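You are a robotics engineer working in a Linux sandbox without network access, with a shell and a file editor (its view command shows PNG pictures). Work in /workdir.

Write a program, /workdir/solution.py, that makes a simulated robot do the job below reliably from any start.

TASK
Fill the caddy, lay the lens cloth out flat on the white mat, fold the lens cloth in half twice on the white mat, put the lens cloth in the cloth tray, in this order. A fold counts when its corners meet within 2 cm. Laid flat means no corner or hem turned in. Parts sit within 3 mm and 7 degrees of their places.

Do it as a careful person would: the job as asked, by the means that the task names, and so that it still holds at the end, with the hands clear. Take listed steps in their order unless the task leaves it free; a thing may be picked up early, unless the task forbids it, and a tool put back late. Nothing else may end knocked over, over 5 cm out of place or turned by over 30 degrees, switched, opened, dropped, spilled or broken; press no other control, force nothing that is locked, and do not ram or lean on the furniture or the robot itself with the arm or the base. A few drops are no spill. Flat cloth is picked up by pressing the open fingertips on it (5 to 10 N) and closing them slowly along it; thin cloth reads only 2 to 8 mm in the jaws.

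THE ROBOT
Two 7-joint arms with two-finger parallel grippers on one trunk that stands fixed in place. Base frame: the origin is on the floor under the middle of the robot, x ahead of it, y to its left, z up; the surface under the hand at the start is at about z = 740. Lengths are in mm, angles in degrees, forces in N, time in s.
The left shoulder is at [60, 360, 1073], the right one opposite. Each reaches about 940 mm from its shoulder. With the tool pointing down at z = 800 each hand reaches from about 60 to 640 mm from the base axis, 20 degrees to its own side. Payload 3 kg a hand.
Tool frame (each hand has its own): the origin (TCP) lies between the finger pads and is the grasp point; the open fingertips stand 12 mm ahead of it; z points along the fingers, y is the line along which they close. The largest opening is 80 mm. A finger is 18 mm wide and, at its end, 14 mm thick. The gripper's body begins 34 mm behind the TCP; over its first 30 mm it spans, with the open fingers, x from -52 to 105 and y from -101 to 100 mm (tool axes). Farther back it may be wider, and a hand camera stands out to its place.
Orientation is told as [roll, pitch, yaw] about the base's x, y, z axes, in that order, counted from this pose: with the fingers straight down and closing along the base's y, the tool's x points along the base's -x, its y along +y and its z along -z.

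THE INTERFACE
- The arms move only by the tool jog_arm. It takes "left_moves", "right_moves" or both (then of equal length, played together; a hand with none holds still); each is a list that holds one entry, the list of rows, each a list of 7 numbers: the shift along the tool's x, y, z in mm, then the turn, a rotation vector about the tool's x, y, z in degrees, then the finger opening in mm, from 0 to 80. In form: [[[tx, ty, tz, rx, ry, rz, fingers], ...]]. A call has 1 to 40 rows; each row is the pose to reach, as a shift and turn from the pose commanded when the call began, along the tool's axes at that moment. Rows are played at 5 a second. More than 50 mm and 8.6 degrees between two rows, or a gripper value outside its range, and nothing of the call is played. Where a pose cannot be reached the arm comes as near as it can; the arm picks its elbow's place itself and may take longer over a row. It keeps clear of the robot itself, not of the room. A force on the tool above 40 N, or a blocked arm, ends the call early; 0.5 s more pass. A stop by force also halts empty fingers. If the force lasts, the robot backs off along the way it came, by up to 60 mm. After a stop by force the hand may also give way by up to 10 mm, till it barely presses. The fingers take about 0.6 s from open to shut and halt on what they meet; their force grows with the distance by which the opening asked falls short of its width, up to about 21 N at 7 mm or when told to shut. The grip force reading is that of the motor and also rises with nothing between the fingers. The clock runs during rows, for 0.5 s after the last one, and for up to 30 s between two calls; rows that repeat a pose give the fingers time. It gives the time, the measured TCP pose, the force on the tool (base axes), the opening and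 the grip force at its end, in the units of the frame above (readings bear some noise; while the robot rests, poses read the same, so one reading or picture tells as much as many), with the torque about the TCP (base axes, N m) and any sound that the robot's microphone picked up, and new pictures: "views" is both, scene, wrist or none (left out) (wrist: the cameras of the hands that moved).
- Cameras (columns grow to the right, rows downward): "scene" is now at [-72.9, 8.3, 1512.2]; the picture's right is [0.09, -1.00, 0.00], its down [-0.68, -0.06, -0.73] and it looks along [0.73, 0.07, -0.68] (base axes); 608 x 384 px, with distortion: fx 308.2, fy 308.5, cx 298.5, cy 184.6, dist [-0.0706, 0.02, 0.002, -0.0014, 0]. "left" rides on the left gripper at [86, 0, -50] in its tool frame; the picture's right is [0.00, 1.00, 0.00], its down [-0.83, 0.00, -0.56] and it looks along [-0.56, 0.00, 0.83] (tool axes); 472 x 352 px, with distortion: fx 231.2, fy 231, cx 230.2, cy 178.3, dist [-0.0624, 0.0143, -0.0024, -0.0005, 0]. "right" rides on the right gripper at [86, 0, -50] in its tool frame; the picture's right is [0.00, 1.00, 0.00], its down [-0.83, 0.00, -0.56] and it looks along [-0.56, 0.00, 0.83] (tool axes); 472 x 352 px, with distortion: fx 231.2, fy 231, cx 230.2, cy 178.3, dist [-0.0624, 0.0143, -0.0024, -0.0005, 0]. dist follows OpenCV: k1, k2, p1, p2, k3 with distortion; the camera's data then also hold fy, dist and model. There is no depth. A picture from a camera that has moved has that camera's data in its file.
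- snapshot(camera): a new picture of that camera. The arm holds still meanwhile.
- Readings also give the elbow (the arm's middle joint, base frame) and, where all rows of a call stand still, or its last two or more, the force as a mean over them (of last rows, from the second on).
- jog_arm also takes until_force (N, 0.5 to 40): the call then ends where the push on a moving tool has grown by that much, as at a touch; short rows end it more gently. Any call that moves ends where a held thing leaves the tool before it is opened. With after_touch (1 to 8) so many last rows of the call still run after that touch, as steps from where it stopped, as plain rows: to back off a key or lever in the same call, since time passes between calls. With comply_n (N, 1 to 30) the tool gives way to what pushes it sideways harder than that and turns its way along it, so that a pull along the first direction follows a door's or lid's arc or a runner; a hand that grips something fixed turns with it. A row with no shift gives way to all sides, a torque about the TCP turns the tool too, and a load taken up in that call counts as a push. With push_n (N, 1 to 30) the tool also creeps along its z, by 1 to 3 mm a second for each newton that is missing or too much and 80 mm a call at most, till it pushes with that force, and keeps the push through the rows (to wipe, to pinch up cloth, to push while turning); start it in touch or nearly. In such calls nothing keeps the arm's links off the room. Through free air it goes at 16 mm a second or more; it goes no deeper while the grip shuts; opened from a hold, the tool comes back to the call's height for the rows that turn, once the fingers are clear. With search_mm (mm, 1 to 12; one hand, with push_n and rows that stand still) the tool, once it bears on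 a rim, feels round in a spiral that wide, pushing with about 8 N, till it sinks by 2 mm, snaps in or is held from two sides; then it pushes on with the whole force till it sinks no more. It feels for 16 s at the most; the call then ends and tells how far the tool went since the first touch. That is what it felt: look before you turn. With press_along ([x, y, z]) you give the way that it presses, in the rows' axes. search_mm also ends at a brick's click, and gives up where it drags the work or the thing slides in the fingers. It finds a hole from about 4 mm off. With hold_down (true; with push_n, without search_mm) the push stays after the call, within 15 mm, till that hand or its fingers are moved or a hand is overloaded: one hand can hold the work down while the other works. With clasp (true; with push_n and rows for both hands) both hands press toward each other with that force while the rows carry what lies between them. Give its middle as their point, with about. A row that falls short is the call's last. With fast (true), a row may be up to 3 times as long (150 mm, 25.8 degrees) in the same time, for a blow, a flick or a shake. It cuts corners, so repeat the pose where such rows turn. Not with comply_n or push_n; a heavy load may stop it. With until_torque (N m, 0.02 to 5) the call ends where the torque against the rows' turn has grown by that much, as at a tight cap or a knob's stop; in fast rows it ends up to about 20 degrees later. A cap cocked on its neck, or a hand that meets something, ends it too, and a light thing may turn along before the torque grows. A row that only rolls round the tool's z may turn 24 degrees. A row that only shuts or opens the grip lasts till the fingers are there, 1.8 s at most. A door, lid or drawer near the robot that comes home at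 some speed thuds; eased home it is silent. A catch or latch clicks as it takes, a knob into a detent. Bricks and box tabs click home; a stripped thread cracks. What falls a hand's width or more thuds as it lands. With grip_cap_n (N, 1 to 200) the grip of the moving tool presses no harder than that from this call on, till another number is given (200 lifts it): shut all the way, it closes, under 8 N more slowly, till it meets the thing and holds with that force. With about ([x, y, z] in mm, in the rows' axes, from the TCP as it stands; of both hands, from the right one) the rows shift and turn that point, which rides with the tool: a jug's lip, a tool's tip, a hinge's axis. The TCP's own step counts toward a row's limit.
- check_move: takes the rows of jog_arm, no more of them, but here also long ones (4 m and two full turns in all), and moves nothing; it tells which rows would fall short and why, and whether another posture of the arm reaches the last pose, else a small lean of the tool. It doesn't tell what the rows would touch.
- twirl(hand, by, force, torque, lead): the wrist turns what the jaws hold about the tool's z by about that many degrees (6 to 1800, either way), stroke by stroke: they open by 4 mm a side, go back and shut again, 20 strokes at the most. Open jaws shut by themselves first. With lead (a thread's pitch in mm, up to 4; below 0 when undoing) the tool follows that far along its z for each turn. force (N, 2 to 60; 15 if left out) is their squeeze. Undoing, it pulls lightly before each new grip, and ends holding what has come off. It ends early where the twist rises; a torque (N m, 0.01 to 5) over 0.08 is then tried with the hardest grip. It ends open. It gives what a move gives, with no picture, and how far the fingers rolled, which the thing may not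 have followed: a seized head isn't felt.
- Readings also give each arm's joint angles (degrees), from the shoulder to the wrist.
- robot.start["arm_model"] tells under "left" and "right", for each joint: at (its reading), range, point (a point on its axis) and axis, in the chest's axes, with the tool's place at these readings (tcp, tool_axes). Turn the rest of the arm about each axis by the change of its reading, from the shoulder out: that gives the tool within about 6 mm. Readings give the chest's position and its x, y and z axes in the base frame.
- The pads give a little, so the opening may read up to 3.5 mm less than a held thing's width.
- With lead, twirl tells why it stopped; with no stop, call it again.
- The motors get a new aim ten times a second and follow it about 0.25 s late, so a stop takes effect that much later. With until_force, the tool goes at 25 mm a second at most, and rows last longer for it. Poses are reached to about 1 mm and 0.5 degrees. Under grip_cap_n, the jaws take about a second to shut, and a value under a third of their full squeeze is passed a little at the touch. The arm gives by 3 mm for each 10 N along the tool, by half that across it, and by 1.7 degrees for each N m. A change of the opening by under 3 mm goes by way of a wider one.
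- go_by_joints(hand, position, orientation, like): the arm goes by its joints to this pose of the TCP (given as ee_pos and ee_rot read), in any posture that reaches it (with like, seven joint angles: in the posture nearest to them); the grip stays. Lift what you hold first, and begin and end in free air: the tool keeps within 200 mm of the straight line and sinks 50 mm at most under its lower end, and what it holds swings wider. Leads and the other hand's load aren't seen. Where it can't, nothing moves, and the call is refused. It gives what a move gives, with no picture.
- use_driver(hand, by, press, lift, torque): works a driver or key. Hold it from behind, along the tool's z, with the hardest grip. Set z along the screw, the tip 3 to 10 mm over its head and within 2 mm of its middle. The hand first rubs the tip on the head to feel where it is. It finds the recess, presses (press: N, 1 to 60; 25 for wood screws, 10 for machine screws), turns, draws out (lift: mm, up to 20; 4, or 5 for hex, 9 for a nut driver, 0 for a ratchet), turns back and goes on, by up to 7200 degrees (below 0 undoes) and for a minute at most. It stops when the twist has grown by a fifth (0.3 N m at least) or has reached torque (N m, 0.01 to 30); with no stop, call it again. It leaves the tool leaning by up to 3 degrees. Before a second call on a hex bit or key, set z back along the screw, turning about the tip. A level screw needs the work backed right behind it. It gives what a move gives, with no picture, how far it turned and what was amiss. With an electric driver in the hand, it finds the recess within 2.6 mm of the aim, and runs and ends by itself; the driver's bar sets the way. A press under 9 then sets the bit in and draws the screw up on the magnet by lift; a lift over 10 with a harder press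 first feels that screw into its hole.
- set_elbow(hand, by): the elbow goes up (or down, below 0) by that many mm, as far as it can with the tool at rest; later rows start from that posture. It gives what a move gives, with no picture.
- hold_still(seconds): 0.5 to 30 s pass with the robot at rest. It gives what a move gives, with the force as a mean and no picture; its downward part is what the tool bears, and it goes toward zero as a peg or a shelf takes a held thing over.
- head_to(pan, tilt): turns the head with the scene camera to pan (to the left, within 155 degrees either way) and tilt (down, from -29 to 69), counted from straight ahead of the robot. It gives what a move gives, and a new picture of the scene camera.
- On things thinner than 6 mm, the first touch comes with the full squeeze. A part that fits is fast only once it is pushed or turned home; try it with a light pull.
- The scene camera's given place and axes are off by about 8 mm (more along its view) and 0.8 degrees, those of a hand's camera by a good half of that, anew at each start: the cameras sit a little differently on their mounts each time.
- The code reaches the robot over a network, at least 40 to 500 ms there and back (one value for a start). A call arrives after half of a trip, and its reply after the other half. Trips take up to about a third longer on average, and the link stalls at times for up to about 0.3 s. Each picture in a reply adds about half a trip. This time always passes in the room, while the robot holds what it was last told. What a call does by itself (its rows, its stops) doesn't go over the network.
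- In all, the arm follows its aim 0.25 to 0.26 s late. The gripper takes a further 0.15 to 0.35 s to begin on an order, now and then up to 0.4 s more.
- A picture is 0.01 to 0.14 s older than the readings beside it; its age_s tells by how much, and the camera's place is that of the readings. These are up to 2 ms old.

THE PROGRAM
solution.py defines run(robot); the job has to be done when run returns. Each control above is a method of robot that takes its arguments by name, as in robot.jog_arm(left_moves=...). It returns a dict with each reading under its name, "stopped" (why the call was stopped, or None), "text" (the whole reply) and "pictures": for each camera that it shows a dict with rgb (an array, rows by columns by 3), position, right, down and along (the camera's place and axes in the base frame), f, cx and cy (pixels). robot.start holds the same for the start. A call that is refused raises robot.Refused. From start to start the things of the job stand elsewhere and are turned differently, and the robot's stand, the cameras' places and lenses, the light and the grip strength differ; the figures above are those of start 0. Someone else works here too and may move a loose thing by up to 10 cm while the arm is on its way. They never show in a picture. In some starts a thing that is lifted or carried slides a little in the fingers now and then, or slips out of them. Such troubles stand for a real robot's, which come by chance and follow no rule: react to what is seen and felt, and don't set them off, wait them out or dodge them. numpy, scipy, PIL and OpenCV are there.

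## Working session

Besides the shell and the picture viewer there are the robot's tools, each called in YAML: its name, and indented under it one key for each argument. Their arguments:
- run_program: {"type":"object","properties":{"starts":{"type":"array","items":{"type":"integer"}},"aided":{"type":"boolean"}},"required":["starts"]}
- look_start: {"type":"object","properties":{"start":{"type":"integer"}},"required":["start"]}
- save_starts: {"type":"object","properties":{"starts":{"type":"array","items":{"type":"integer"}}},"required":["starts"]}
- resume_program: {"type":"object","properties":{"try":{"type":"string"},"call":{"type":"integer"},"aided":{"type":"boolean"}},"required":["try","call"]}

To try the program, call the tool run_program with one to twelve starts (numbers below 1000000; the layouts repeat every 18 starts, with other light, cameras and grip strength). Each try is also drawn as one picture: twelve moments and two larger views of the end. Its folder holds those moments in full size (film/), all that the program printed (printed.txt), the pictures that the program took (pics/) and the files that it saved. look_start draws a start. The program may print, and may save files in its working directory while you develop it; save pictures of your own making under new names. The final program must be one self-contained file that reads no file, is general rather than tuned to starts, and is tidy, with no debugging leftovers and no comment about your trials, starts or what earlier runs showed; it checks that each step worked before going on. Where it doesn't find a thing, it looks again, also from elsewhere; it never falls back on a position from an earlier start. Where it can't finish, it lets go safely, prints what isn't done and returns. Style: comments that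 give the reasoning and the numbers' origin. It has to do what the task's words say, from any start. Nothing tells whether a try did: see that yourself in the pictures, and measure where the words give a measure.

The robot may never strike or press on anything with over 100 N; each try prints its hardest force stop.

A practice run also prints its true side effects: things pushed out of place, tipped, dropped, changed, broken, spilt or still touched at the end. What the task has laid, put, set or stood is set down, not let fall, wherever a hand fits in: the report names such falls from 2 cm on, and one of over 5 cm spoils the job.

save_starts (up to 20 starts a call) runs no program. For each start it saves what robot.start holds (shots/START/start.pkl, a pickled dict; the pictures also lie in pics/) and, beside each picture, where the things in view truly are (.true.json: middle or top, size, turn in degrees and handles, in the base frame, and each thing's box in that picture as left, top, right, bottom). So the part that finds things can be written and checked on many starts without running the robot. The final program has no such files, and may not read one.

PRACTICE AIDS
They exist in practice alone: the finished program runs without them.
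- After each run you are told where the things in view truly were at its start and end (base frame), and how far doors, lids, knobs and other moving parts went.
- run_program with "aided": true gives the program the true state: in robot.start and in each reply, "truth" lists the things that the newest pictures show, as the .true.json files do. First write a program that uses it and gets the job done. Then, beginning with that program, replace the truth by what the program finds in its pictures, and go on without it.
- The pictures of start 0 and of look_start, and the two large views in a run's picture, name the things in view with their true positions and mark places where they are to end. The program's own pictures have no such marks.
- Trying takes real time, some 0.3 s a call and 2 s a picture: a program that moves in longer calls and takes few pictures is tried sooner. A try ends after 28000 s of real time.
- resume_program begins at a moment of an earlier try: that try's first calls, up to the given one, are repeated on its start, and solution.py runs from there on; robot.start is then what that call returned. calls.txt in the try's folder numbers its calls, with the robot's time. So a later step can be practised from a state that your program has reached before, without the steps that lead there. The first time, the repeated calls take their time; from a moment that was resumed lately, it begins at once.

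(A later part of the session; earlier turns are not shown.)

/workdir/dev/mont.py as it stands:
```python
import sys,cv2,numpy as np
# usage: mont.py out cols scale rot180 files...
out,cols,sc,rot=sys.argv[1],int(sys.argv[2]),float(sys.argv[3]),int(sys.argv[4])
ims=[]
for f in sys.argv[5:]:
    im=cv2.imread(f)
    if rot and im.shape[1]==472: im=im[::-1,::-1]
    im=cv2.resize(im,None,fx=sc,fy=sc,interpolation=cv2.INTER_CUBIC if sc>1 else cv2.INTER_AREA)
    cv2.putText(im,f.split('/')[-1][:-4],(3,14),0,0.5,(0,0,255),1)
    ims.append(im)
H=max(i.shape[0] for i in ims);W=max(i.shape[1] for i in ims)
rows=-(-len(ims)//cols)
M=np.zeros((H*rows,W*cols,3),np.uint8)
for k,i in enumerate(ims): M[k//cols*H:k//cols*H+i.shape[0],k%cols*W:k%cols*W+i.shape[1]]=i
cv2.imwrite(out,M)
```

run_program:
  starts: [0,1,2,5,6,7,8,9,10,11,13,14]
  aided: true

```text
start 0: the program ran to its end; ended at 32 s after 26 calls; force stops 0; side effects: none; picture: runs/015_start0/film.png
truly, at the start (base frame, mm): air blower middle [728.0, 377.0, 794.0], turned 11.0 degrees; fluid bottle middle [697.0, 539.0, 782.0], turned 88.0 degrees; swab tube middle [704.0, 437.0, 780.0], turned -103.0 degrees; dust brush middle [677.0, 316.0, 773.0], turned 123.0 degrees; tissue pack middle [609.0, 508.0, 770.0], turned -55.0 degrees; lens cloth middle [636.0, -218.0, 760.0], its own corners [[706.0, -206.0, 741.0], [669.0, -293.0, 753.0], [651.0, -304.0, 744.0], [641.0, -154.0, 741.0]], 22% lying open; white mat top [740.0, 100.0, 742.0], turned -90.0 degrees; clean tray top [850.0, -239.0, 744.0], turned -83.0 degrees; cloth tray middle [850.0, -239.0, 750.0], turned -83.0 degrees
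truly, at the end (base frame, mm): air blower middle [728.0, 377.0, 794.0], turned 11.0 degrees; fluid bottle middle [697.0, 539.0, 782.0], turned 88.0 degrees; swab tube middle [704.0, 437.0, 780.0], turned -103.0 degrees; dust brush middle [677.0, 316.0, 773.0], turned 123.0 degrees; tissue pack middle [609.0, 508.0, 770.0], turned -55.0 degrees; lens cloth middle [636.0, -218.0, 760.0], its own corners [[706.0, -206.0, 741.0], [669.0, -293.0, 753.0], [651.0, -304.0, 744.0], [641.0, -154.0, 741.0]], 22% lying open; white mat top [740.0, 100.0, 742.0], turned -90.0 degrees; clean tray top [850.0, -239.0, 744.0], turned -83.0 degrees; caddy middle [810.0, 415.0, 752.0], turned -90.0 degrees
[8s] v0 l [659.9, 290.4, 968.6, -90.0, 0.0, -0.1] w80.3 F[-0.8, 0.4, 0.8] | r [659.5, -91.1, 970.6, 89.9, 0.0, 0.0] w79.7 F[-0.3, 0.1, -0.4]
[12s] v1 l [599.8, 299.9, 1000.4, 0.1, 0.1, 0.0] w80.3 F[-0.1, 0.4, 0.4] | r [599.9, -141.2, 1000.3, -0.1, -0.1, -0.1] w79.7 F[-1.4, 0.2, 0.4]
[16s] v2 l [690.2, 140.1, 960.3, 55.8, 0.1, 0.0] w80.3 F[0.4, -0.7, 0.7] | r [448.6, -650.0, 1050.1, -0.1, -0.1, 0.0] w79.7 F[1.1, -0.3, -0.3]
[18s] k0 l [765.5, 415.1, 905.4, 0.0, 0.0, -0.1] w80.3 F[0.6, -1.0, 0.3]
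[23s] k2 l [800.8, 455.8, 905.6, -90.0, 0.0, 0.0] w80.3 F[0.0, -0.4, -0.1]
air blower [-1.1  0.5  0.   0.1  0.   0. ]
fluid bottle [-0.9 -0.3  0.4  0.1  0.   0. ]
swab tube [-0.7  0.2  0.5 -0.1  0.1  0. ]
dust brush [-0.8  0.3  0.4  0.1 -0.1 -0.2]
tissue pack [-1.4 -0.1 -0.3  0.  -0.1 -0.2]
53.782206535339355

start 1: the program ran to its end; ended at 34 s after 26 calls; force stops 0; side effects: none; picture: runs/015_start1/film.png
truly, at the start (base frame, mm): air blower middle [585.0, 291.0, 794.0], turned -29.0 degrees; fluid bottle middle [756.0, 276.0, 782.0], turned 165.0 degrees; swab tube middle [618.0, 166.0, 780.0], turned 29.0 degrees; dust brush middle [587.0, 12.0, 773.0], turned -112.0 degrees; tissue pack middle [678.0, 201.0, 770.0], turned -48.0 degrees; lens cloth middle [607.0, -513.0, 756.0], its own corners [[699.0, -506.0, 741.0], [651.0, -594.0, 741.0], [576.0, -590.0, 741.0], [525.0, -395.0, 738.0]], 33% lying open; white mat top [740.0, -200.0, 742.0], turned -90.0 degrees; clean tray top [943.0, -471.0, 744.0], turned -73.0 degrees; caddy middle [810.0, 115.0, 752.0], turned -90.0 degrees
truly, at the end (base frame, mm): air blower middle [585.0, 291.0, 794.0], turned -29.0 degrees; fluid bottle middle [756.0, 276.0, 782.0], turned 165.0 degrees; swab tube middle [618.0, 166.0, 780.0], turned 29.0 degrees; dust brush middle [587.0, 12.0, 773.0], turned -112.0 degrees; tissue pack middle [678.0, 201.0, 770.0], turned -48.0 degrees; lens cloth middle [607.0, -513.0, 756.0], its own corners [[699.0, -506.0, 741.0], [651.0, -594.0, 741.0], [576.0, -590.0, 741.0], [525.0, -395.0, 738.0]], 33% lying open; white mat top [740.0, -200.0, 742.0], turned -90.0 degrees; clean tray top [943.0, -471.0, 744.0], turned -73.0 degrees; caddy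 middle [810.0, 115.0, 752.0], turned -90.0 degrees; leaflet middle [1080.0, 10.0, 873.0], turned -83.0 degrees
[8s] v0 l [659.2, -11.0, 969.1, -90.1, 0.2, 0.1] w80.0 F[-0.1, -0.3, -0.9] | r [661.5, -390.2, 971.6, 90.1, 0.0, 0.0] w80.0 F[0.4, 0.2, -0.7]
[12s] v1 l [600.7, -1.1, 998.5, 0.1, -0.1, -0.2] w80.0 F[0.2, 0.3, 0.4] | r [600.1, -439.6, 999.6, 0.0, -0.1, -0.1] w80.0 F[-0.4, 0.3, -0.2]
[15s] v2 l [690.4, -160.0, 958.9, 35.3, 7.0, -5.7] w80.0 F[-0.2, -0.2, -0.9] | r [450.1, -646.5, 1049.6, 0.0, -0.1, -0.2] w80.0 F[0.2, 0.1, 0.0]
[17s] k0 l [765.4, 116.4, 905.3, -0.1, 0.1, -0.2] w80.0 F[0.5, -0.8, 0.2]
[23s] k2 l [800.4, 154.6, 904.1, -89.8, -0.2, -0.0] w80.0 F[-0.8, -0.2, 0.3]
air blower [ 3.7 -1.7 -0.8  0.2 -0.2 -0. ]
fluid bottle [ 1.  -2.4 -4.4  0.   0.   0. ]
swab tube [-0.5  2.3  1.   0.1  0.3 -0.1]
dust brush [-1.  -0.3  3.4  0.2 -0.1  0.1]
tissue pack [-3.4  1.7  2.2  0.   0.   0. ]
52.27802324295044

start 2: the program ran to its end; ended at 36 s after 26 calls; force stops 0; side effects: none; picture: runs/015_start2/film.png
truly, at the start (base frame, mm): air blower middle [714.0, 406.0, 794.0], turned 121.0 degrees; fluid bottle middle [716.0, 522.0, 782.0], turned -25.0 degrees; swab tube middle [568.0, 359.0, 780.0], turned -107.0 degrees; dust brush middle [699.0, 295.0, 773.0], turned 11.0 degrees; tissue pack middle [689.0, 217.0, 772.0], turned 107.0 degrees; lens cloth middle [609.0, -196.0, 764.0], its own corners [[689.0, -186.0, 741.0], [662.0, -259.0, 741.0], [588.0, -286.0, 749.0], [614.0, -101.0, 741.0]], 22% lying open; white mat top [740.0, 100.0, 742.0], turned -90.0 degrees; clean tray top [918.0, -220.0, 744.0], turned -67.0 degrees; caddy middle [810.0, 415.0, 752.0], turned -90.0 degrees
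truly, at the end (base frame, mm): air blower middle [714.0, 406.0, 794.0], turned 121.0 degrees; fluid bottle middle [716.0, 522.0, 782.0], turned -25.0 degrees; swab tube middle [568.0, 359.0, 780.0], turned -107.0 degrees; dust brush middle [699.0, 295.0, 773.0], turned 11.0 degrees; tissue pack middle [689.0, 217.0, 772.0], turned 107.0 degrees; lens cloth middle [609.0, -196.0, 764.0], its own corners [[689.0, -186.0, 741.0], [662.0, -259.0, 741.0], [588.0, -286.0, 749.0], [614.0, -101.0, 741.0]], 22% lying open; white mat top [740.0, 100.0, 742.0], turned -90.0 degrees; clean tray top [918.0, -220.0, 744.0], turned -67.0 degrees; caddy middle [810.0, 415.0, 752.0], turned -90.0 degrees; leaflet middle [1105.0, 174.0, 873.0], turned -88.0 degrees
[8s] v0 l [660.0, 290.1, 970.2, -89.9, -0.2, 0.2] w79.8 F[0.6, 0.5, -0.3] | r [659.8, -90.3, 969.1, 90.0, 0.0, 0.0] w80.2 F[0.0, 0.5, -1.0]
[12s] v1 l [599.9, 300.0, 1000.4, 0.0, -0.2, -0.2] w79.8 F[0.0, -0.3, 0.3] | r [599.9, -139.8, 999.7, 0.0, 0.1, 0.1] w80.2 F[0.7, 0.0, -0.4]
[16s] v2 l [690.4, 140.4, 959.3, 55.8, -0.1, 0.1] w79.8 F[-0.5, -0.4, -0.2] | r [450.4, -650.6, 1049.5, 0.0, 0.0, 0.1] w80.2 F[-0.3, -0.1, -0.7]
[19s] k0 l [764.3, 415.2, 904.4, -0.1, 0.0, 0.0] w79.8 F[0.9, -0.5, -0.8]
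[25s] k2 l [799.8, 455.0, 905.1, -90.1, 0.0, 0.2] w79.8 F[0.9, -0.3, -0.2]
air blower [-0.2  0.4 -0.1  0.  -0.   0.2]
fluid bottle [ 0.1  0.2  0.3 -0.2 -0.1 -0.2]
swab tube [ 0.4  0.3 -0.4 -0.1 -0.2  0. ]
dust brush [-0.2 -0.3 -0.6 -0.2 -0.1  0. ]
tissue pack [ 0.6 -0.2  0.8  0.  -0.1  0. ]
43.74206256866455

start 5: the program ran to its end; ended at 34 s after 26 calls; force stops 0; side effects: none; picture: runs/015_start5/film.png
truly, at the start (base frame, mm): air blower middle [642.0, 668.0, 794.0], turned 35.0 degrees; fluid bottle middle [718.0, 495.0, 782.0], turned -126.0 degrees; swab tube middle [817.0, 311.0, 782.0], turned 170.0 degrees; dust brush middle [635.0, 468.0, 773.0], turned 99.0 degrees; tissue pack middle [720.0, 579.0, 770.0], turned 85.0 degrees; lens cloth middle [632.0, -142.0, 761.0], its own corners [[696.0, -126.0, 741.0], [677.0, -214.0, 749.0], [604.0, -226.0, 750.0], [635.0, -77.0, 741.0]], 21% lying open; white mat top [740.0, 200.0, 742.0], turned -90.0 degrees; clean tray top [903.0, -111.0, 744.0], turned -86.0 degrees
truly, at the end (base frame, mm): air blower middle [642.0, 668.0, 794.0], turned 35.0 degrees; fluid bottle middle [718.0, 495.0, 782.0], turned -126.0 degrees; swab tube middle [817.0, 311.0, 782.0], turned 170.0 degrees; dust brush middle [635.0, 468.0, 773.0], turned 99.0 degrees; tissue pack middle [720.0, 579.0, 770.0], turned 85.0 degrees; lens cloth middle [632.0, -142.0, 761.0], its own corners [[696.0, -126.0, 741.0], [677.0, -214.0, 749.0], [604.0, -226.0, 750.0], [635.0, -77.0, 741.0]], 21% lying open; white mat top [740.0, 200.0, 742.0], turned -90.0 degrees; clean tray top [903.0, -111.0, 744.0], turned -86.0 degrees; caddy middle [810.0, 515.0, 752.0], turned -90.0 degrees; leaflet middle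 [1043.0, 368.0, 873.0], turned -84.0 degrees
[8s] v0 l [660.1, 390.3, 970.3, -90.0, -0.0, 0.1] w80.0 F[0.3, 0.0, -0.2] | r [659.3, 9.7, 970.6, 89.9, 0.0, 0.0] w79.8 F[0.2, 0.5, 0.5]
[11s] v1 l [599.5, 399.8, 999.6, 0.1, -0.2, -0.2] w80.0 F[0.3, 0.3, -0.4] | r [599.5, -41.0, 999.8, -0.2, 0.0, 0.2] w79.8 F[0.8, -0.2, 0.1]
[16s] v2 l [690.4, 240.8, 960.2, 64.4, -0.0, 0.1] w80.0 F[-1.0, -0.7, -0.4] | r [447.8, -649.8, 1051.4, -0.1, 0.0, 0.2] w79.8 F[-0.2, 0.6, -0.7]
[19s] k0 l [763.2, 513.9, 904.7, 0.0, 0.0, -0.2] w80.0 F[0.4, -0.5, 0.5]
[24s] k2 l [799.3, 555.1, 904.6, -90.1, -0.1, -0.2] w80.0 F[-0.8, -0.5, 0.3]
air blower [-2.7  0.2 -1.1  0.   0.  -0.2]
fluid bottle [-1.9  1.5 -0.6 -0.2 -0.2 -0. ]
swab tube [-0.2  1.   1.5  0.2  0.  -0.1]
dust brush [-0.5 -0.3 -2.5  0.1 -0.1 -0.3]
tissue pack [ 1.4  0.7 -1.5  0.1 -0.1 -0.1]
42.70372176170349

start 6: the program ran to its end; ended at 37 s after 26 calls; force stops 0; side effects: none; picture: runs/015_start6/film.png
truly, at the start (base frame, mm): air blower middle [689.0, 542.0, 794.0], turned -101.0 degrees; fluid bottle middle [663.0, 451.0, 782.0], turned 97.0 degrees; swab tube middle [717.0, 263.0, 782.0], turned 116.0 degrees; dust brush middle [761.0, 340.0, 775.0], turned 160.0 degrees; tissue pack middle [575.0, 649.0, 770.0], turned -100.0 degrees; lens cloth middle [599.0, -106.0, 760.0], its own corners [[663.0, -75.0, 741.0], [662.0, -163.0, 752.0], [612.0, -182.0, 741.0], [598.0, -16.0, 741.0]], 21% lying open; white mat top [740.0, 200.0, 742.0], turned -90.0 degrees; clean tray top [896.0, -119.0, 744.0], turned -105.0 degrees; caddy middle [810.0, 515.0, 752.0], turned -90.0 degrees
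truly, at the end (base frame, mm): air blower middle [689.0, 542.0, 794.0], turned -101.0 degrees; fluid bottle middle [663.0, 451.0, 782.0], turned 97.0 degrees; swab tube middle [717.0, 263.0, 782.0], turned 116.0 degrees; dust brush middle [761.0, 340.0, 775.0], turned 160.0 degrees; tissue pack middle [575.0, 649.0, 770.0], turned -100.0 degrees; lens cloth middle [599.0, -106.0, 760.0], its own corners [[663.0, -75.0, 741.0], [662.0, -163.0, 752.0], [612.0, -182.0, 741.0], [598.0, -16.0, 741.0]], 21% lying open; white mat top [740.0, 200.0, 742.0], turned -90.0 degrees; clean tray top [896.0, -119.0, 744.0], turned -105.0 degrees; caddy middle [810.0, 515.0, 752.0], turned -90.0 degrees
[8s] v0 l [658.8, 390.2, 969.1, -89.9, 0.1, 0.1] w79.7 F[-0.2, -0.5, -0.6] | r [657.6, 10.5, 966.3, 90.0, 0.2, -0.1] w80.3 F[-0.1, 0.5, 0.3]
[12s] v1 l [599.4, 399.3, 1000.4, -0.1, 0.2, -0.1] w79.7 F[0.2, 0.9, 0.1] | r [599.4, -40.5, 998.9, 0.1, 0.2, 0.0] w80.3 F[-0.4, -0.1, -0.2]
[16s] v2 l [688.8, 240.2, 961.4, 64.3, -0.0, -0.1] w79.7 F[-0.1, 0.7, 0.5] | r [448.6, -650.9, 1046.7, 0.1, 0.2, 0.0] w80.3 F[0.3, -0.6, -0.8]
[19s] k0 l [763.5, 514.6, 901.8, 0.0, -0.2, 0.0] w79.7 F[-0.1, -0.2, 0.1]
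[25s] k2 l [801.1, 555.1, 903.7, -90.1, 0.1, 0.3] w79.7 F[-0.3, -0.1, 0.9]
air blower [ 0.4 -2.2  1.6 -0.   0.1  0.3]
fluid bottle [ 0.7 -0.4 -0.4 -0.1  0.1  0. ]
swab tube [-0.8  0.7 -0.6 -0.2 -0.2  0. ]
dust brush [ 0.6 -0.8  1.   0.2  0.  -0.1]
tissue pack [-0.5  0.  -0.2  0.1 -0.1 -0. ]
56.51216101646423

start 7: the program ran to its end; ended at 36 s after 26 calls; force stops 0; side effects: none; picture: runs/015_start7/film.png
truly, at the start (base frame, mm): air blower middle [581.0, 415.0, 794.0], turned -4.0 degrees; fluid bottle middle [667.0, 441.0, 782.0], turned 36.0 degrees; swab tube middle [772.0, 247.0, 782.0], turned 84.0 degrees; dust brush middle [671.0, 552.0, 773.0], turned -68.0 degrees; tissue pack middle [634.0, 610.0, 770.0], turned -86.0 degrees; lens cloth middle [599.0, -154.0, 755.0], its own corners [[704.0, -166.0, 741.0], [636.0, -226.0, 741.0], [554.0, -212.0, 741.0], [534.0, -21.0, 741.0]], 37% lying open; white mat top [740.0, 200.0, 742.0], turned -90.0 degrees; clean tray top [863.0, -103.0, 744.0], turned -81.0 degrees; cloth tray middle [863.0, -103.0, 750.0], turned -81.0 degrees
truly, at the end (base frame, mm): air blower middle [581.0, 415.0, 794.0], turned -4.0 degrees; fluid bottle middle [667.0, 441.0, 782.0], turned 36.0 degrees; swab tube middle [772.0, 247.0, 782.0], turned 84.0 degrees; dust brush middle [671.0, 552.0, 773.0], turned -68.0 degrees; tissue pack middle [634.0, 610.0, 770.0], turned -86.0 degrees; lens cloth middle [599.0, -154.0, 755.0], its own corners [[704.0, -166.0, 741.0], [636.0, -226.0, 741.0], [554.0, -212.0, 741.0], [534.0, -21.0, 741.0]], 37% lying open; white mat top [740.0, 200.0, 742.0], turned -90.0 degrees; clean tray top [863.0, -103.0, 744.0], turned -81.0 degrees; caddy middle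 [810.0, 515.0, 752.0], turned -90.0 degrees
[10s] v0 l [660.4, 389.5, 970.4, -90.0, -0.2, 0.1] w80.1 F[0.0, 0.2, -0.2] | r [660.7, 11.6, 970.8, 89.9, 0.1, -0.0] w80.0 F[0.5, -1.1, 0.4]
[13s] v1 l [599.7, 400.3, 1000.3, -0.2, 0.1, 0.1] w80.1 F[-0.4, -0.6, -1.0] | r [599.7, -40.3, 1000.8, -0.1, 0.1, -0.1] w80.0 F[0.3, 0.0, -0.2]
[18s] v2 l [689.7, 239.8, 959.5, 63.9, -0.1, 0.0] w80.1 F[0.3, -0.2, 0.1] | r [449.4, -650.3, 1049.3, -0.1, 0.1, -0.1] w80.0 F[-0.8, -0.2, -0.2]
[20s] k0 l [765.2, 515.3, 904.7, 0.1, -0.1, -0.1] w80.1 F[0.5, -0.2, -0.3]
[25s] k2 l [799.7, 555.0, 905.4, -89.9, 0.1, 0.0] w80.1 F[0.0, 0.1, 0.1]
air blower [ 1.1 -0.4  0.8  0.1  0.1  0.1]
fluid bottle [-0.2 -0.1  0.2 -0.2 -0.2 -0.1]
swab tube [ 0.4 -0.3 -1.2  0.2  0.   0.1]
dust brush [-0.5  0.8  0.1  0.   0.3  0.1]
tissue pack [-0.1 -0.6 -0.4 -0.1  0.2  0.1]
44.570929765701294

start 8: the program ran to its end; ended at 33 s after 26 calls; force stops 0; side effects: none; picture: runs/015_start8/film.png
truly, at the start (base frame, mm): air blower middle [601.0, 465.0, 794.0], turned 105.0 degrees; fluid bottle middle [686.0, 206.0, 784.0], turned 173.0 degrees; swab tube middle [743.0, 206.0, 782.0], turned -7.0 degrees; dust brush middle [746.0, 309.0, 773.0], turned -22.0 degrees; tissue pack middle [614.0, 349.0, 770.0], turned -118.0 degrees; lens cloth middle [613.0, -206.0, 763.0], its own corners [[687.0, -214.0, 741.0], [629.0, -279.0, 741.0], [556.0, -291.0, 764.0], [655.0, -108.0, 741.0]], 24% lying open; white mat top [740.0, 100.0, 742.0], turned -90.0 degrees; clean tray top [931.0, -208.0, 744.0], turned -86.0 degrees
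truly, at the end (base frame, mm): air blower middle [601.0, 465.0, 794.0], turned 105.0 degrees; fluid bottle middle [686.0, 206.0, 784.0], turned 173.0 degrees; swab tube middle [743.0, 206.0, 782.0], turned -7.0 degrees; dust brush middle [746.0, 309.0, 773.0], turned -22.0 degrees; tissue pack middle [614.0, 349.0, 770.0], turned -118.0 degrees; lens cloth middle [613.0, -206.0, 763.0], its own corners [[687.0, -214.0, 741.0], [629.0, -279.0, 741.0], [556.0, -291.0, 764.0], [655.0, -108.0, 741.0]], 24% lying open; white mat top [740.0, 100.0, 742.0], turned -90.0 degrees; clean tray top [931.0, -208.0, 744.0], turned -86.0 degrees; caddy middle [810.0, 415.0, 752.0], turned -90.0 degrees
[8s] v0 l [658.6, 292.2, 969.8, -89.8, -0.0, 0.1] w80.0 F[-0.5, 0.2, 0.0] | r [660.0, -87.4, 970.0, 90.1, 0.2, -0.1] w80.0 F[-0.5, 0.3, -0.4]
[12s] v1 l [599.3, 299.2, 1000.4, 0.0, 0.2, 0.1] w80.0 F[-1.0, 0.2, 0.2] | r [599.2, -140.8, 1000.0, 0.2, -0.0, 0.1] w80.0 F[0.2, 0.7, 0.4]
[16s] v2 l [688.4, 140.8, 961.2, 55.5, -0.0, 0.1] w80.0 F[0.0, 0.4, 0.8] | r [448.5, -651.1, 1048.8, 0.2, -0.0, 0.1] w80.0 F[-0.8, 0.3, 0.4]
[18s] k0 l [765.8, 414.5, 905.2, 0.0, 0.2, 0.0] w80.0 F[-0.5, 0.0, -0.9]
[23s] k2 l [799.5, 455.7, 903.7, -89.7, -0.2, 0.1] w80.0 F[0.7, -0.5, -0.4]
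air blower [ 1.3  1.3  0.2 -0.1  0.   0. ]
fluid bottle [ 0.4  1.3  0.2 -0.1 -0.2 -0.2]
swab tube [-0.2 -0.7  0.6 -0.1 -0.1 -0. ]
dust brush [ 1.4 -1.3 -1.3  0.1  0.  -0.2]
tissue pack [ 0.3 -0.4 -0.3  0.   0.  -0.2]
45.406195640563965

start 9: the program ran to its end; ended at 37 s after 26 calls; force stops 0; side effects: none; picture: runs/015_start9/film.png
truly, at the start (base frame, mm): air blower middle [686.0, 701.0, 794.0], turned -22.0 degrees; fluid bottle middle [611.0, 430.0, 782.0], turned -49.0 degrees; swab tube middle [623.0, 284.0, 782.0], turned 68.0 degrees; dust brush middle [719.0, 583.0, 773.0], turned -35.0 degrees; tissue pack middle [660.0, 514.0, 770.0], turned 3.0 degrees; lens cloth middle [603.0, -108.0, 763.0], its own corners [[679.0, -91.0, 741.0], [643.0, -170.0, 741.0], [564.0, -191.0, 792.0], [600.0, 3.0, 741.0]], 21% lying open; white mat top [740.0, 200.0, 742.0], turned -90.0 degrees; clean tray top [885.0, -116.0, 744.0], turned -92.0 degrees
truly, at the end (base frame, mm): air blower middle [686.0, 701.0, 794.0], turned -22.0 degrees; fluid bottle middle [611.0, 430.0, 782.0], turned -49.0 degrees; swab tube middle [623.0, 284.0, 782.0], turned 68.0 degrees; dust brush middle [719.0, 583.0, 773.0], turned -35.0 degrees; tissue pack middle [660.0, 514.0, 770.0], turned 3.0 degrees; lens cloth middle [603.0, -108.0, 763.0], its own corners [[679.0, -91.0, 741.0], [643.0, -170.0, 741.0], [564.0, -191.0, 792.0], [600.0, 3.0, 741.0]], 21% lying open; white mat top [740.0, 200.0, 742.0], turned -90.0 degrees; clean tray top [885.0, -116.0, 744.0], turned -92.0 degrees; caddy middle [810.0, 515.0, 752.0], turned -90.0 degrees
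[9s] v0 l [659.9, 389.0, 971.7, -90.1, 0.0, 0.1] w80.2 F[-0.5, 0.1, 0.3] | r [660.6, 10.2, 970.7, 90.1, -0.2, 0.1] w79.5 F[0.8, 0.6, -0.6]
[13s] v1 l [599.8, 399.9, 1000.4, -0.1, 0.1, 0.3] w80.2 F[0.2, -0.3, -0.1] | r [600.1, -39.8, 1000.2, 0.0, -0.2, 0.0] w79.5 F[-0.6, 0.1, 0.1]
[18s] v2 l [689.2, 239.9, 959.3, 64.4, 0.0, 0.0] w80.2 F[-0.2, 0.5, 0.5] | r [450.5, -650.1, 1051.7, 0.0, 0.0, 0.0] w79.5 F[0.5, 0.5, -0.2]
[21s] k0 l [766.2, 513.7, 906.1, -0.0, 0.2, -0.1] w80.2 F[0.1, -0.5, -0.3]
[26s] k2 l [799.0, 554.6, 905.6, -90.0, -0.1, -0.1] w80.2 F[0.7, 0.0, 0.1]
air blower [-1.   0.7  1.   0.   0.  -0.1]
fluid bottle [ 0.7  0.6 -0.3  0.2 -0.3  0.1]
swab tube [ 1.3 -1.1 -0.3  0.1 -0.1 -0. ]
dust brush [-0.2  2.  -0.4 -0.1  0.   0.1]
tissue pack [ 0.1  2.5  0.  -0.1  0.   0.1]
45.95725440979004

start 10: the program ran to its end; ended at 35 s after 26 calls; force stops 0; side effects: none; picture: runs/015_start10/film.png
truly, at the start (base frame, mm): air blower middle [677.0, 337.0, 794.0], turned 39.0 degrees; fluid bottle middle [718.0, 195.0, 784.0], turned 62.0 degrees; swab tube middle [607.0, 350.0, 780.0], turned -153.0 degrees; dust brush middle [572.0, 298.0, 773.0], turned -77.0 degrees; tissue pack middle [614.0, 490.0, 770.0], turned 123.0 degrees; lens cloth middle [613.0, -196.0, 759.0], its own corners [[692.0, -184.0, 741.0], [680.0, -259.0, 755.0], [554.0, -280.0, 741.0], [623.0, -133.0, 743.0]], 25% lying open; white mat top [740.0, 100.0, 742.0], turned -90.0 degrees; clean tray top [924.0, -215.0, 744.0], turned -79.0 degrees; caddy middle [810.0, 415.0, 752.0], turned -90.0 degrees
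truly, at the end (base frame, mm): air blower middle [677.0, 337.0, 794.0], turned 39.0 degrees; fluid bottle middle [718.0, 195.0, 784.0], turned 62.0 degrees; swab tube middle [607.0, 350.0, 780.0], turned -153.0 degrees; dust brush middle [572.0, 298.0, 773.0], turned -77.0 degrees; tissue pack middle [614.0, 490.0, 770.0], turned 123.0 degrees; lens cloth middle [613.0, -196.0, 759.0], its own corners [[692.0, -184.0, 741.0], [680.0, -259.0, 755.0], [554.0, -280.0, 741.0], [623.0, -133.0, 743.0]], 25% lying open; white mat top [740.0, 100.0, 742.0], turned -90.0 degrees; clean tray top [924.0, -215.0, 744.0], turned -79.0 degrees; caddy middle [810.0, 415.0, 752.0], turned -90.0 degrees
[9s] v0 l [659.8, 289.4, 970.2, -89.7, 0.1, 0.1] w79.8 F[0.3, -0.6, -0.4] | r [660.0, -89.8, 970.2, 90.1, 0.2, -0.1] w80.0 F[-0.5, 0.3, 0.6]
[12s] v1 l [600.2, 300.2, 999.9, -0.1, 0.1, 0.1] w79.8 F[0.4, -0.3, -0.2] | r [599.8, -140.6, 1000.2, -0.1, 0.1, 0.1] w80.0 F[0.7, 0.5, 0.2]
[16s] v2 l [690.5, 140.0, 959.9, 55.8, 0.0, 0.0] w79.8 F[0.0, 0.7, -0.1] | r [449.7, -650.6, 1050.1, -0.1, 0.1, 0.1] w80.0 F[-0.2, -0.1, -0.2]
[19s] k0 l [765.4, 414.6, 904.3, 0.1, 0.1, 0.0] w79.8 F[0.1, 1.1, -0.8]
[24s] k2 l [799.9, 455.1, 905.3, -90.1, 0.0, 0.1] w79.8 F[-0.7, -0.4, 0.1]
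air blower [-0.9 -0.1 -0.6 -0.1  0.   0.2]
fluid bottle [-0.7 -0.2 -0.6  0.  -0.1  0. ]
swab tube [ 0.1  0.1 -0.2 -0.  -0.2  0.2]
dust brush [ 0.5  0.2 -0.2 -0.1 -0.1  0.2]
tissue pack [-0.5  0.2 -0.1 -0.1 -0.1  0.2]
54.467151165008545

start 11: the program ran to its end; ended at 40 s after 26 calls; force stops 0; side effects: none; picture: runs/015_start11/film.png
truly, at the start (base frame, mm): air blower middle [642.0, 416.0, 794.0], turned 53.0 degrees; fluid bottle middle [591.0, 342.0, 782.0], turned 121.0 degrees; swab tube middle [702.0, 335.0, 780.0], turned 30.0 degrees; dust brush middle [684.0, 212.0, 775.0], turned 6.0 degrees; tissue pack middle [630.0, 522.0, 770.0], turned -159.0 degrees; lens cloth middle [574.0, -183.0, 750.0], its own corners [[676.0, -210.0, 741.0], [626.0, -267.0, 745.0], [528.0, -226.0, 691.0], [565.0, -137.0, 743.0]], 32% lying open; white mat top [740.0, 100.0, 742.0], turned -90.0 degrees; clean tray top [909.0, -223.0, 744.0], turned -103.0 degrees
truly, at the end (base frame, mm): air blower middle [642.0, 416.0, 794.0], turned 53.0 degrees; fluid bottle middle [591.0, 342.0, 782.0], turned 121.0 degrees; swab tube middle [702.0, 335.0, 780.0], turned 30.0 degrees; dust brush middle [684.0, 212.0, 775.0], turned 6.0 degrees; tissue pack middle [630.0, 522.0, 770.0], turned -159.0 degrees; lens cloth middle [574.0, -183.0, 750.0], its own corners [[676.0, -210.0, 741.0], [626.0, -267.0, 745.0], [528.0, -226.0, 691.0], [565.0, -137.0, 743.0]], 32% lying open; white mat top [740.0, 100.0, 742.0], turned -90.0 degrees; clean tray top [909.0, -223.0, 744.0], turned -103.0 degrees; caddy middle [810.0, 415.0, 752.0], turned -90.0 degrees
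[9s] v0 l [659.5, 288.7, 969.8, -89.7, 0.2, 0.1] w79.9 F[-0.1, 0.6, -0.6] | r [659.7, -90.9, 970.4, 90.1, 0.1, -0.2] w79.9 F[-0.5, 0.5, -0.7]
[14s] v1 l [599.6, 299.7, 1000.2, -0.0, 0.1, -0.2] w79.9 F[-0.2, 0.4, 0.2] | r [599.6, -140.0, 999.8, -0.0, -0.2, 0.1] w79.9 F[0.6, 0.5, 0.2]
[18s] v2 l [689.6, 139.7, 960.4, 55.7, 0.1, 0.0] w79.9 F[0.3, -0.1, 0.3] | r [449.5, -650.2, 1050.5, -0.0, -0.2, 0.1] w79.9 F[0.8, -0.6, 0.1]
[21s] k0 l [764.4, 415.2, 903.8, 0.1, -0.1, -0.2] w79.9 F[0.3, 0.1, 0.3]
[27s] k2 l [799.5, 455.5, 905.5, -89.8, -0.0, 0.1] w79.9 F[0.1, 0.5, -0.3]
air blower [-0.6  0.  -0.9  0.2  0.1  0.1]
fluid bottle [-0.8  0.7  0.2 -0.1 -0.1  0. ]
swab tube [ 0.6  0.4 -0.1 -0.2 -0.2 -0.3]
dust brush [-0.6 -0.4  1.6  0.1 -0.1 -0. ]
tissue pack [-0.4  1.  -1.   0.1 -0.1 -0. ]
60.39210510253906

start 13: the program ran to its end; ended at 34 s after 26 calls; force stops 0; side effects: none; picture: runs/015_start13/film.png
truly, at the start (base frame, mm): air blower middle [583.0, 677.0, 794.0], turned -127.0 degrees; fluid bottle middle [741.0, 503.0, 782.0], turned -174.0 degrees; swab tube middle [674.0, 491.0, 780.0], turned -142.0 degrees; dust brush middle [605.0, 539.0, 773.0], turned -141.0 degrees; tissue pack middle [674.0, 548.0, 770.0], turned -6.0 degrees; lens cloth middle [558.0, -72.0, 748.0], its own corners [[652.0, -91.0, 741.0], [598.0, -146.0, 740.0], [528.0, -136.0, 692.0], [517.0, 63.0, 727.0]], 30% lying open; white mat top [740.0, 250.0, 742.0], turned -90.0 degrees; clean tray top [836.0, -68.0, 744.0], turned -88.0 degrees; cloth tray middle [836.0, -68.0, 750.0], turned -88.0 degrees; caddy middle [810.0, 565.0, 752.0], turned -90.0 degrees
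truly, at the end (base frame, mm): air blower middle [583.0, 677.0, 794.0], turned -127.0 degrees; fluid bottle middle [741.0, 503.0, 782.0], turned -174.0 degrees; swab tube middle [674.0, 491.0, 780.0], turned -142.0 degrees; dust brush middle [605.0, 539.0, 773.0], turned -141.0 degrees; tissue pack middle [674.0, 548.0, 770.0], turned -6.0 degrees; lens cloth middle [558.0, -72.0, 748.0], its own corners [[652.0, -91.0, 741.0], [598.0, -146.0, 740.0], [528.0, -136.0, 692.0], [517.0, 63.0, 727.0]], 30% lying open; white mat top [740.0, 250.0, 742.0], turned -90.0 degrees; clean tray top [836.0, -68.0, 744.0], turned -88.0 degrees; caddy middle [810.0, 565.0, 752.0], turned -90.0 degrees; leaflet middle [1084.0, 438.0, 873.0], turned -93.0 degrees
[8s] v0 l [660.5, 439.4, 969.1, -90.1, -0.1, 0.0] w79.8 F[1.0, -0.2, 0.4] | r [659.6, 59.7, 966.4, 89.9, 0.1, -0.0] w79.9 F[-0.3, 0.3, 1.0]
[12s] v1 l [599.8, 451.0, 999.2, 0.1, -0.2, 0.2] w79.8 F[-0.2, -0.8, -0.1] | r [599.9, 9.9, 1000.0, 0.2, 0.1, 0.2] w79.9 F[0.4, -0.4, 0.5]
[16s] v2 l [690.3, 289.5, 959.3, 68.8, 0.2, 0.2] w79.8 F[0.3, 0.6, 0.3] | r [448.7, -650.2, 1049.6, 0.1, -0.0, 0.2] w79.9 F[1.1, 0.0, -0.1]
[19s] k0 l [765.0, 564.4, 905.9, -0.1, 0.2, -0.0] w79.8 F[1.2, 0.2, 0.0]
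[24s] k2 l [800.5, 604.3, 903.9, -90.1, -0.1, 0.2] w79.8 F[0.2, 0.1, 0.4]
air blower [ 0.3 -0.6 -0.1 -0.1  0.   0.2]
fluid bottle [-0.7 -0.5  1.5  0.   0.2  0.1]
swab tube [ 1.  -1.   0.   0.  -0.  -0.1]
dust brush [-0.3 -0.7 -0.3 -0.1  0.   0.2]
tissue pack [ 1.   0.1 -2.3 -0.2  0.   0.2]
43.51664996147156

start 14: the program ran to its end; ended at 35 s after 26 calls; force stops 0; side effects: none; picture: runs/015_start14/film.png
truly, at the start (base frame, mm): air blower middle [608.0, 350.0, 796.0], turned -59.0 degrees; fluid bottle middle [608.0, 483.0, 782.0], turned -17.0 degrees; swab tube middle [623.0, 623.0, 780.0], turned 135.0 degrees; dust brush middle [702.0, 423.0, 773.0], turned -38.0 degrees; tissue pack middle [728.0, 514.0, 770.0], turned 2.0 degrees; lens cloth middle [612.0, -78.0, 759.0], its own corners [[701.0, -104.0, 741.0], [644.0, -161.0, 741.0], [555.0, -154.0, 741.0], [650.0, -49.0, 771.0]], 26% lying open; white mat top [740.0, 200.0, 742.0], turned -90.0 degrees; clean tray top [925.0, -114.0, 744.0], turned -64.0 degrees
truly, at the end (base frame, mm): air blower middle [608.0, 350.0, 796.0], turned -59.0 degrees; fluid bottle middle [608.0, 483.0, 782.0], turned -17.0 degrees; swab tube middle [623.0, 623.0, 780.0], turned 135.0 degrees; dust brush middle [702.0, 423.0, 773.0], turned -38.0 degrees; tissue pack middle [728.0, 514.0, 770.0], turned 2.0 degrees; lens cloth middle [612.0, -78.0, 759.0], its own corners [[701.0, -104.0, 741.0], [644.0, -161.0, 741.0], [555.0, -154.0, 741.0], [650.0, -49.0, 771.0]], 26% lying open; white mat top [740.0, 200.0, 742.0], turned -90.0 degrees; clean tray top [925.0, -114.0, 744.0], turned -64.0 degrees; caddy middle [810.0, 515.0, 752.0], turned -90.0 degrees; leaflet middle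 [1053.0, 260.0, 873.0], turned -93.0 degrees
[9s] v0 l [658.7, 390.2, 969.2, -90.0, 0.1, 0.2] w80.0 F[-0.1, 0.2, -0.7] | r [662.8, 10.1, 971.9, 90.1, -0.1, -0.0] w80.2 F[-0.3, -0.6, 0.1]
[13s] v1 l [600.7, 399.9, 1000.0, -0.1, -0.2, -0.1] w80.0 F[0.0, 0.0, 0.0] | r [600.5, -40.3, 1000.7, -0.1, 0.0, 0.2] w80.2 F[-0.3, 0.0, -1.0]
[17s] v2 l [688.5, 241.7, 959.1, 64.1, -0.1, -0.2] w80.0 F[0.0, -1.0, -0.3] | r [449.6, -648.6, 1050.3, 0.0, 0.0, 0.2] w80.2 F[-0.1, 0.5, -0.4]
[20s] k0 l [766.6, 514.6, 904.9, 0.1, 0.1, 0.0] w80.0 F[0.4, -0.2, 0.8]
[25s] k2 l [799.8, 554.8, 904.9, -89.9, 0.2, 0.0] w80.0 F[0.0, 1.3, 0.2]
air blower [-1.6 -1.7 -0.7  0.1  0.2  0. ]
fluid bottle [ 0.1 -0.9 -0.1  0.1  0.   0.1]
swab tube [-1.4  0.2  0.7 -0.   0.  -0.1]
dust brush [ 1.4  0.4 -0.3  0.1 -0.1  0.1]
tissue pack [-0.3 -0.3 -1.1 -0.  -0.1  0.1]
54.52024006843567
```

```bash
cd /workdir; ls src dev; ls runs/015_start8/pics | grep png | tr '\n' ' '; python3 dev/mont.py tmp/a.png 4 0.9 1 $(ls runs/015_start8/pics/*.png | tail -14 | head -12)
```

```text
dev:
dbg.py
e1.py
e2.py
explib.py
load.py
mont.py
tab.py

src:
00_head.py
10_arms.py
20_view.py
000_left.png 000_right.png 000_scene.png 002_scene.png 004_left.png 005_right.png 008_left.png 009_right.png 011_left.png 014_left.png 016_left.png 018_left.png 021_left.png 023_left.png 026_left.png 028_left.png 030_left.png 
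```

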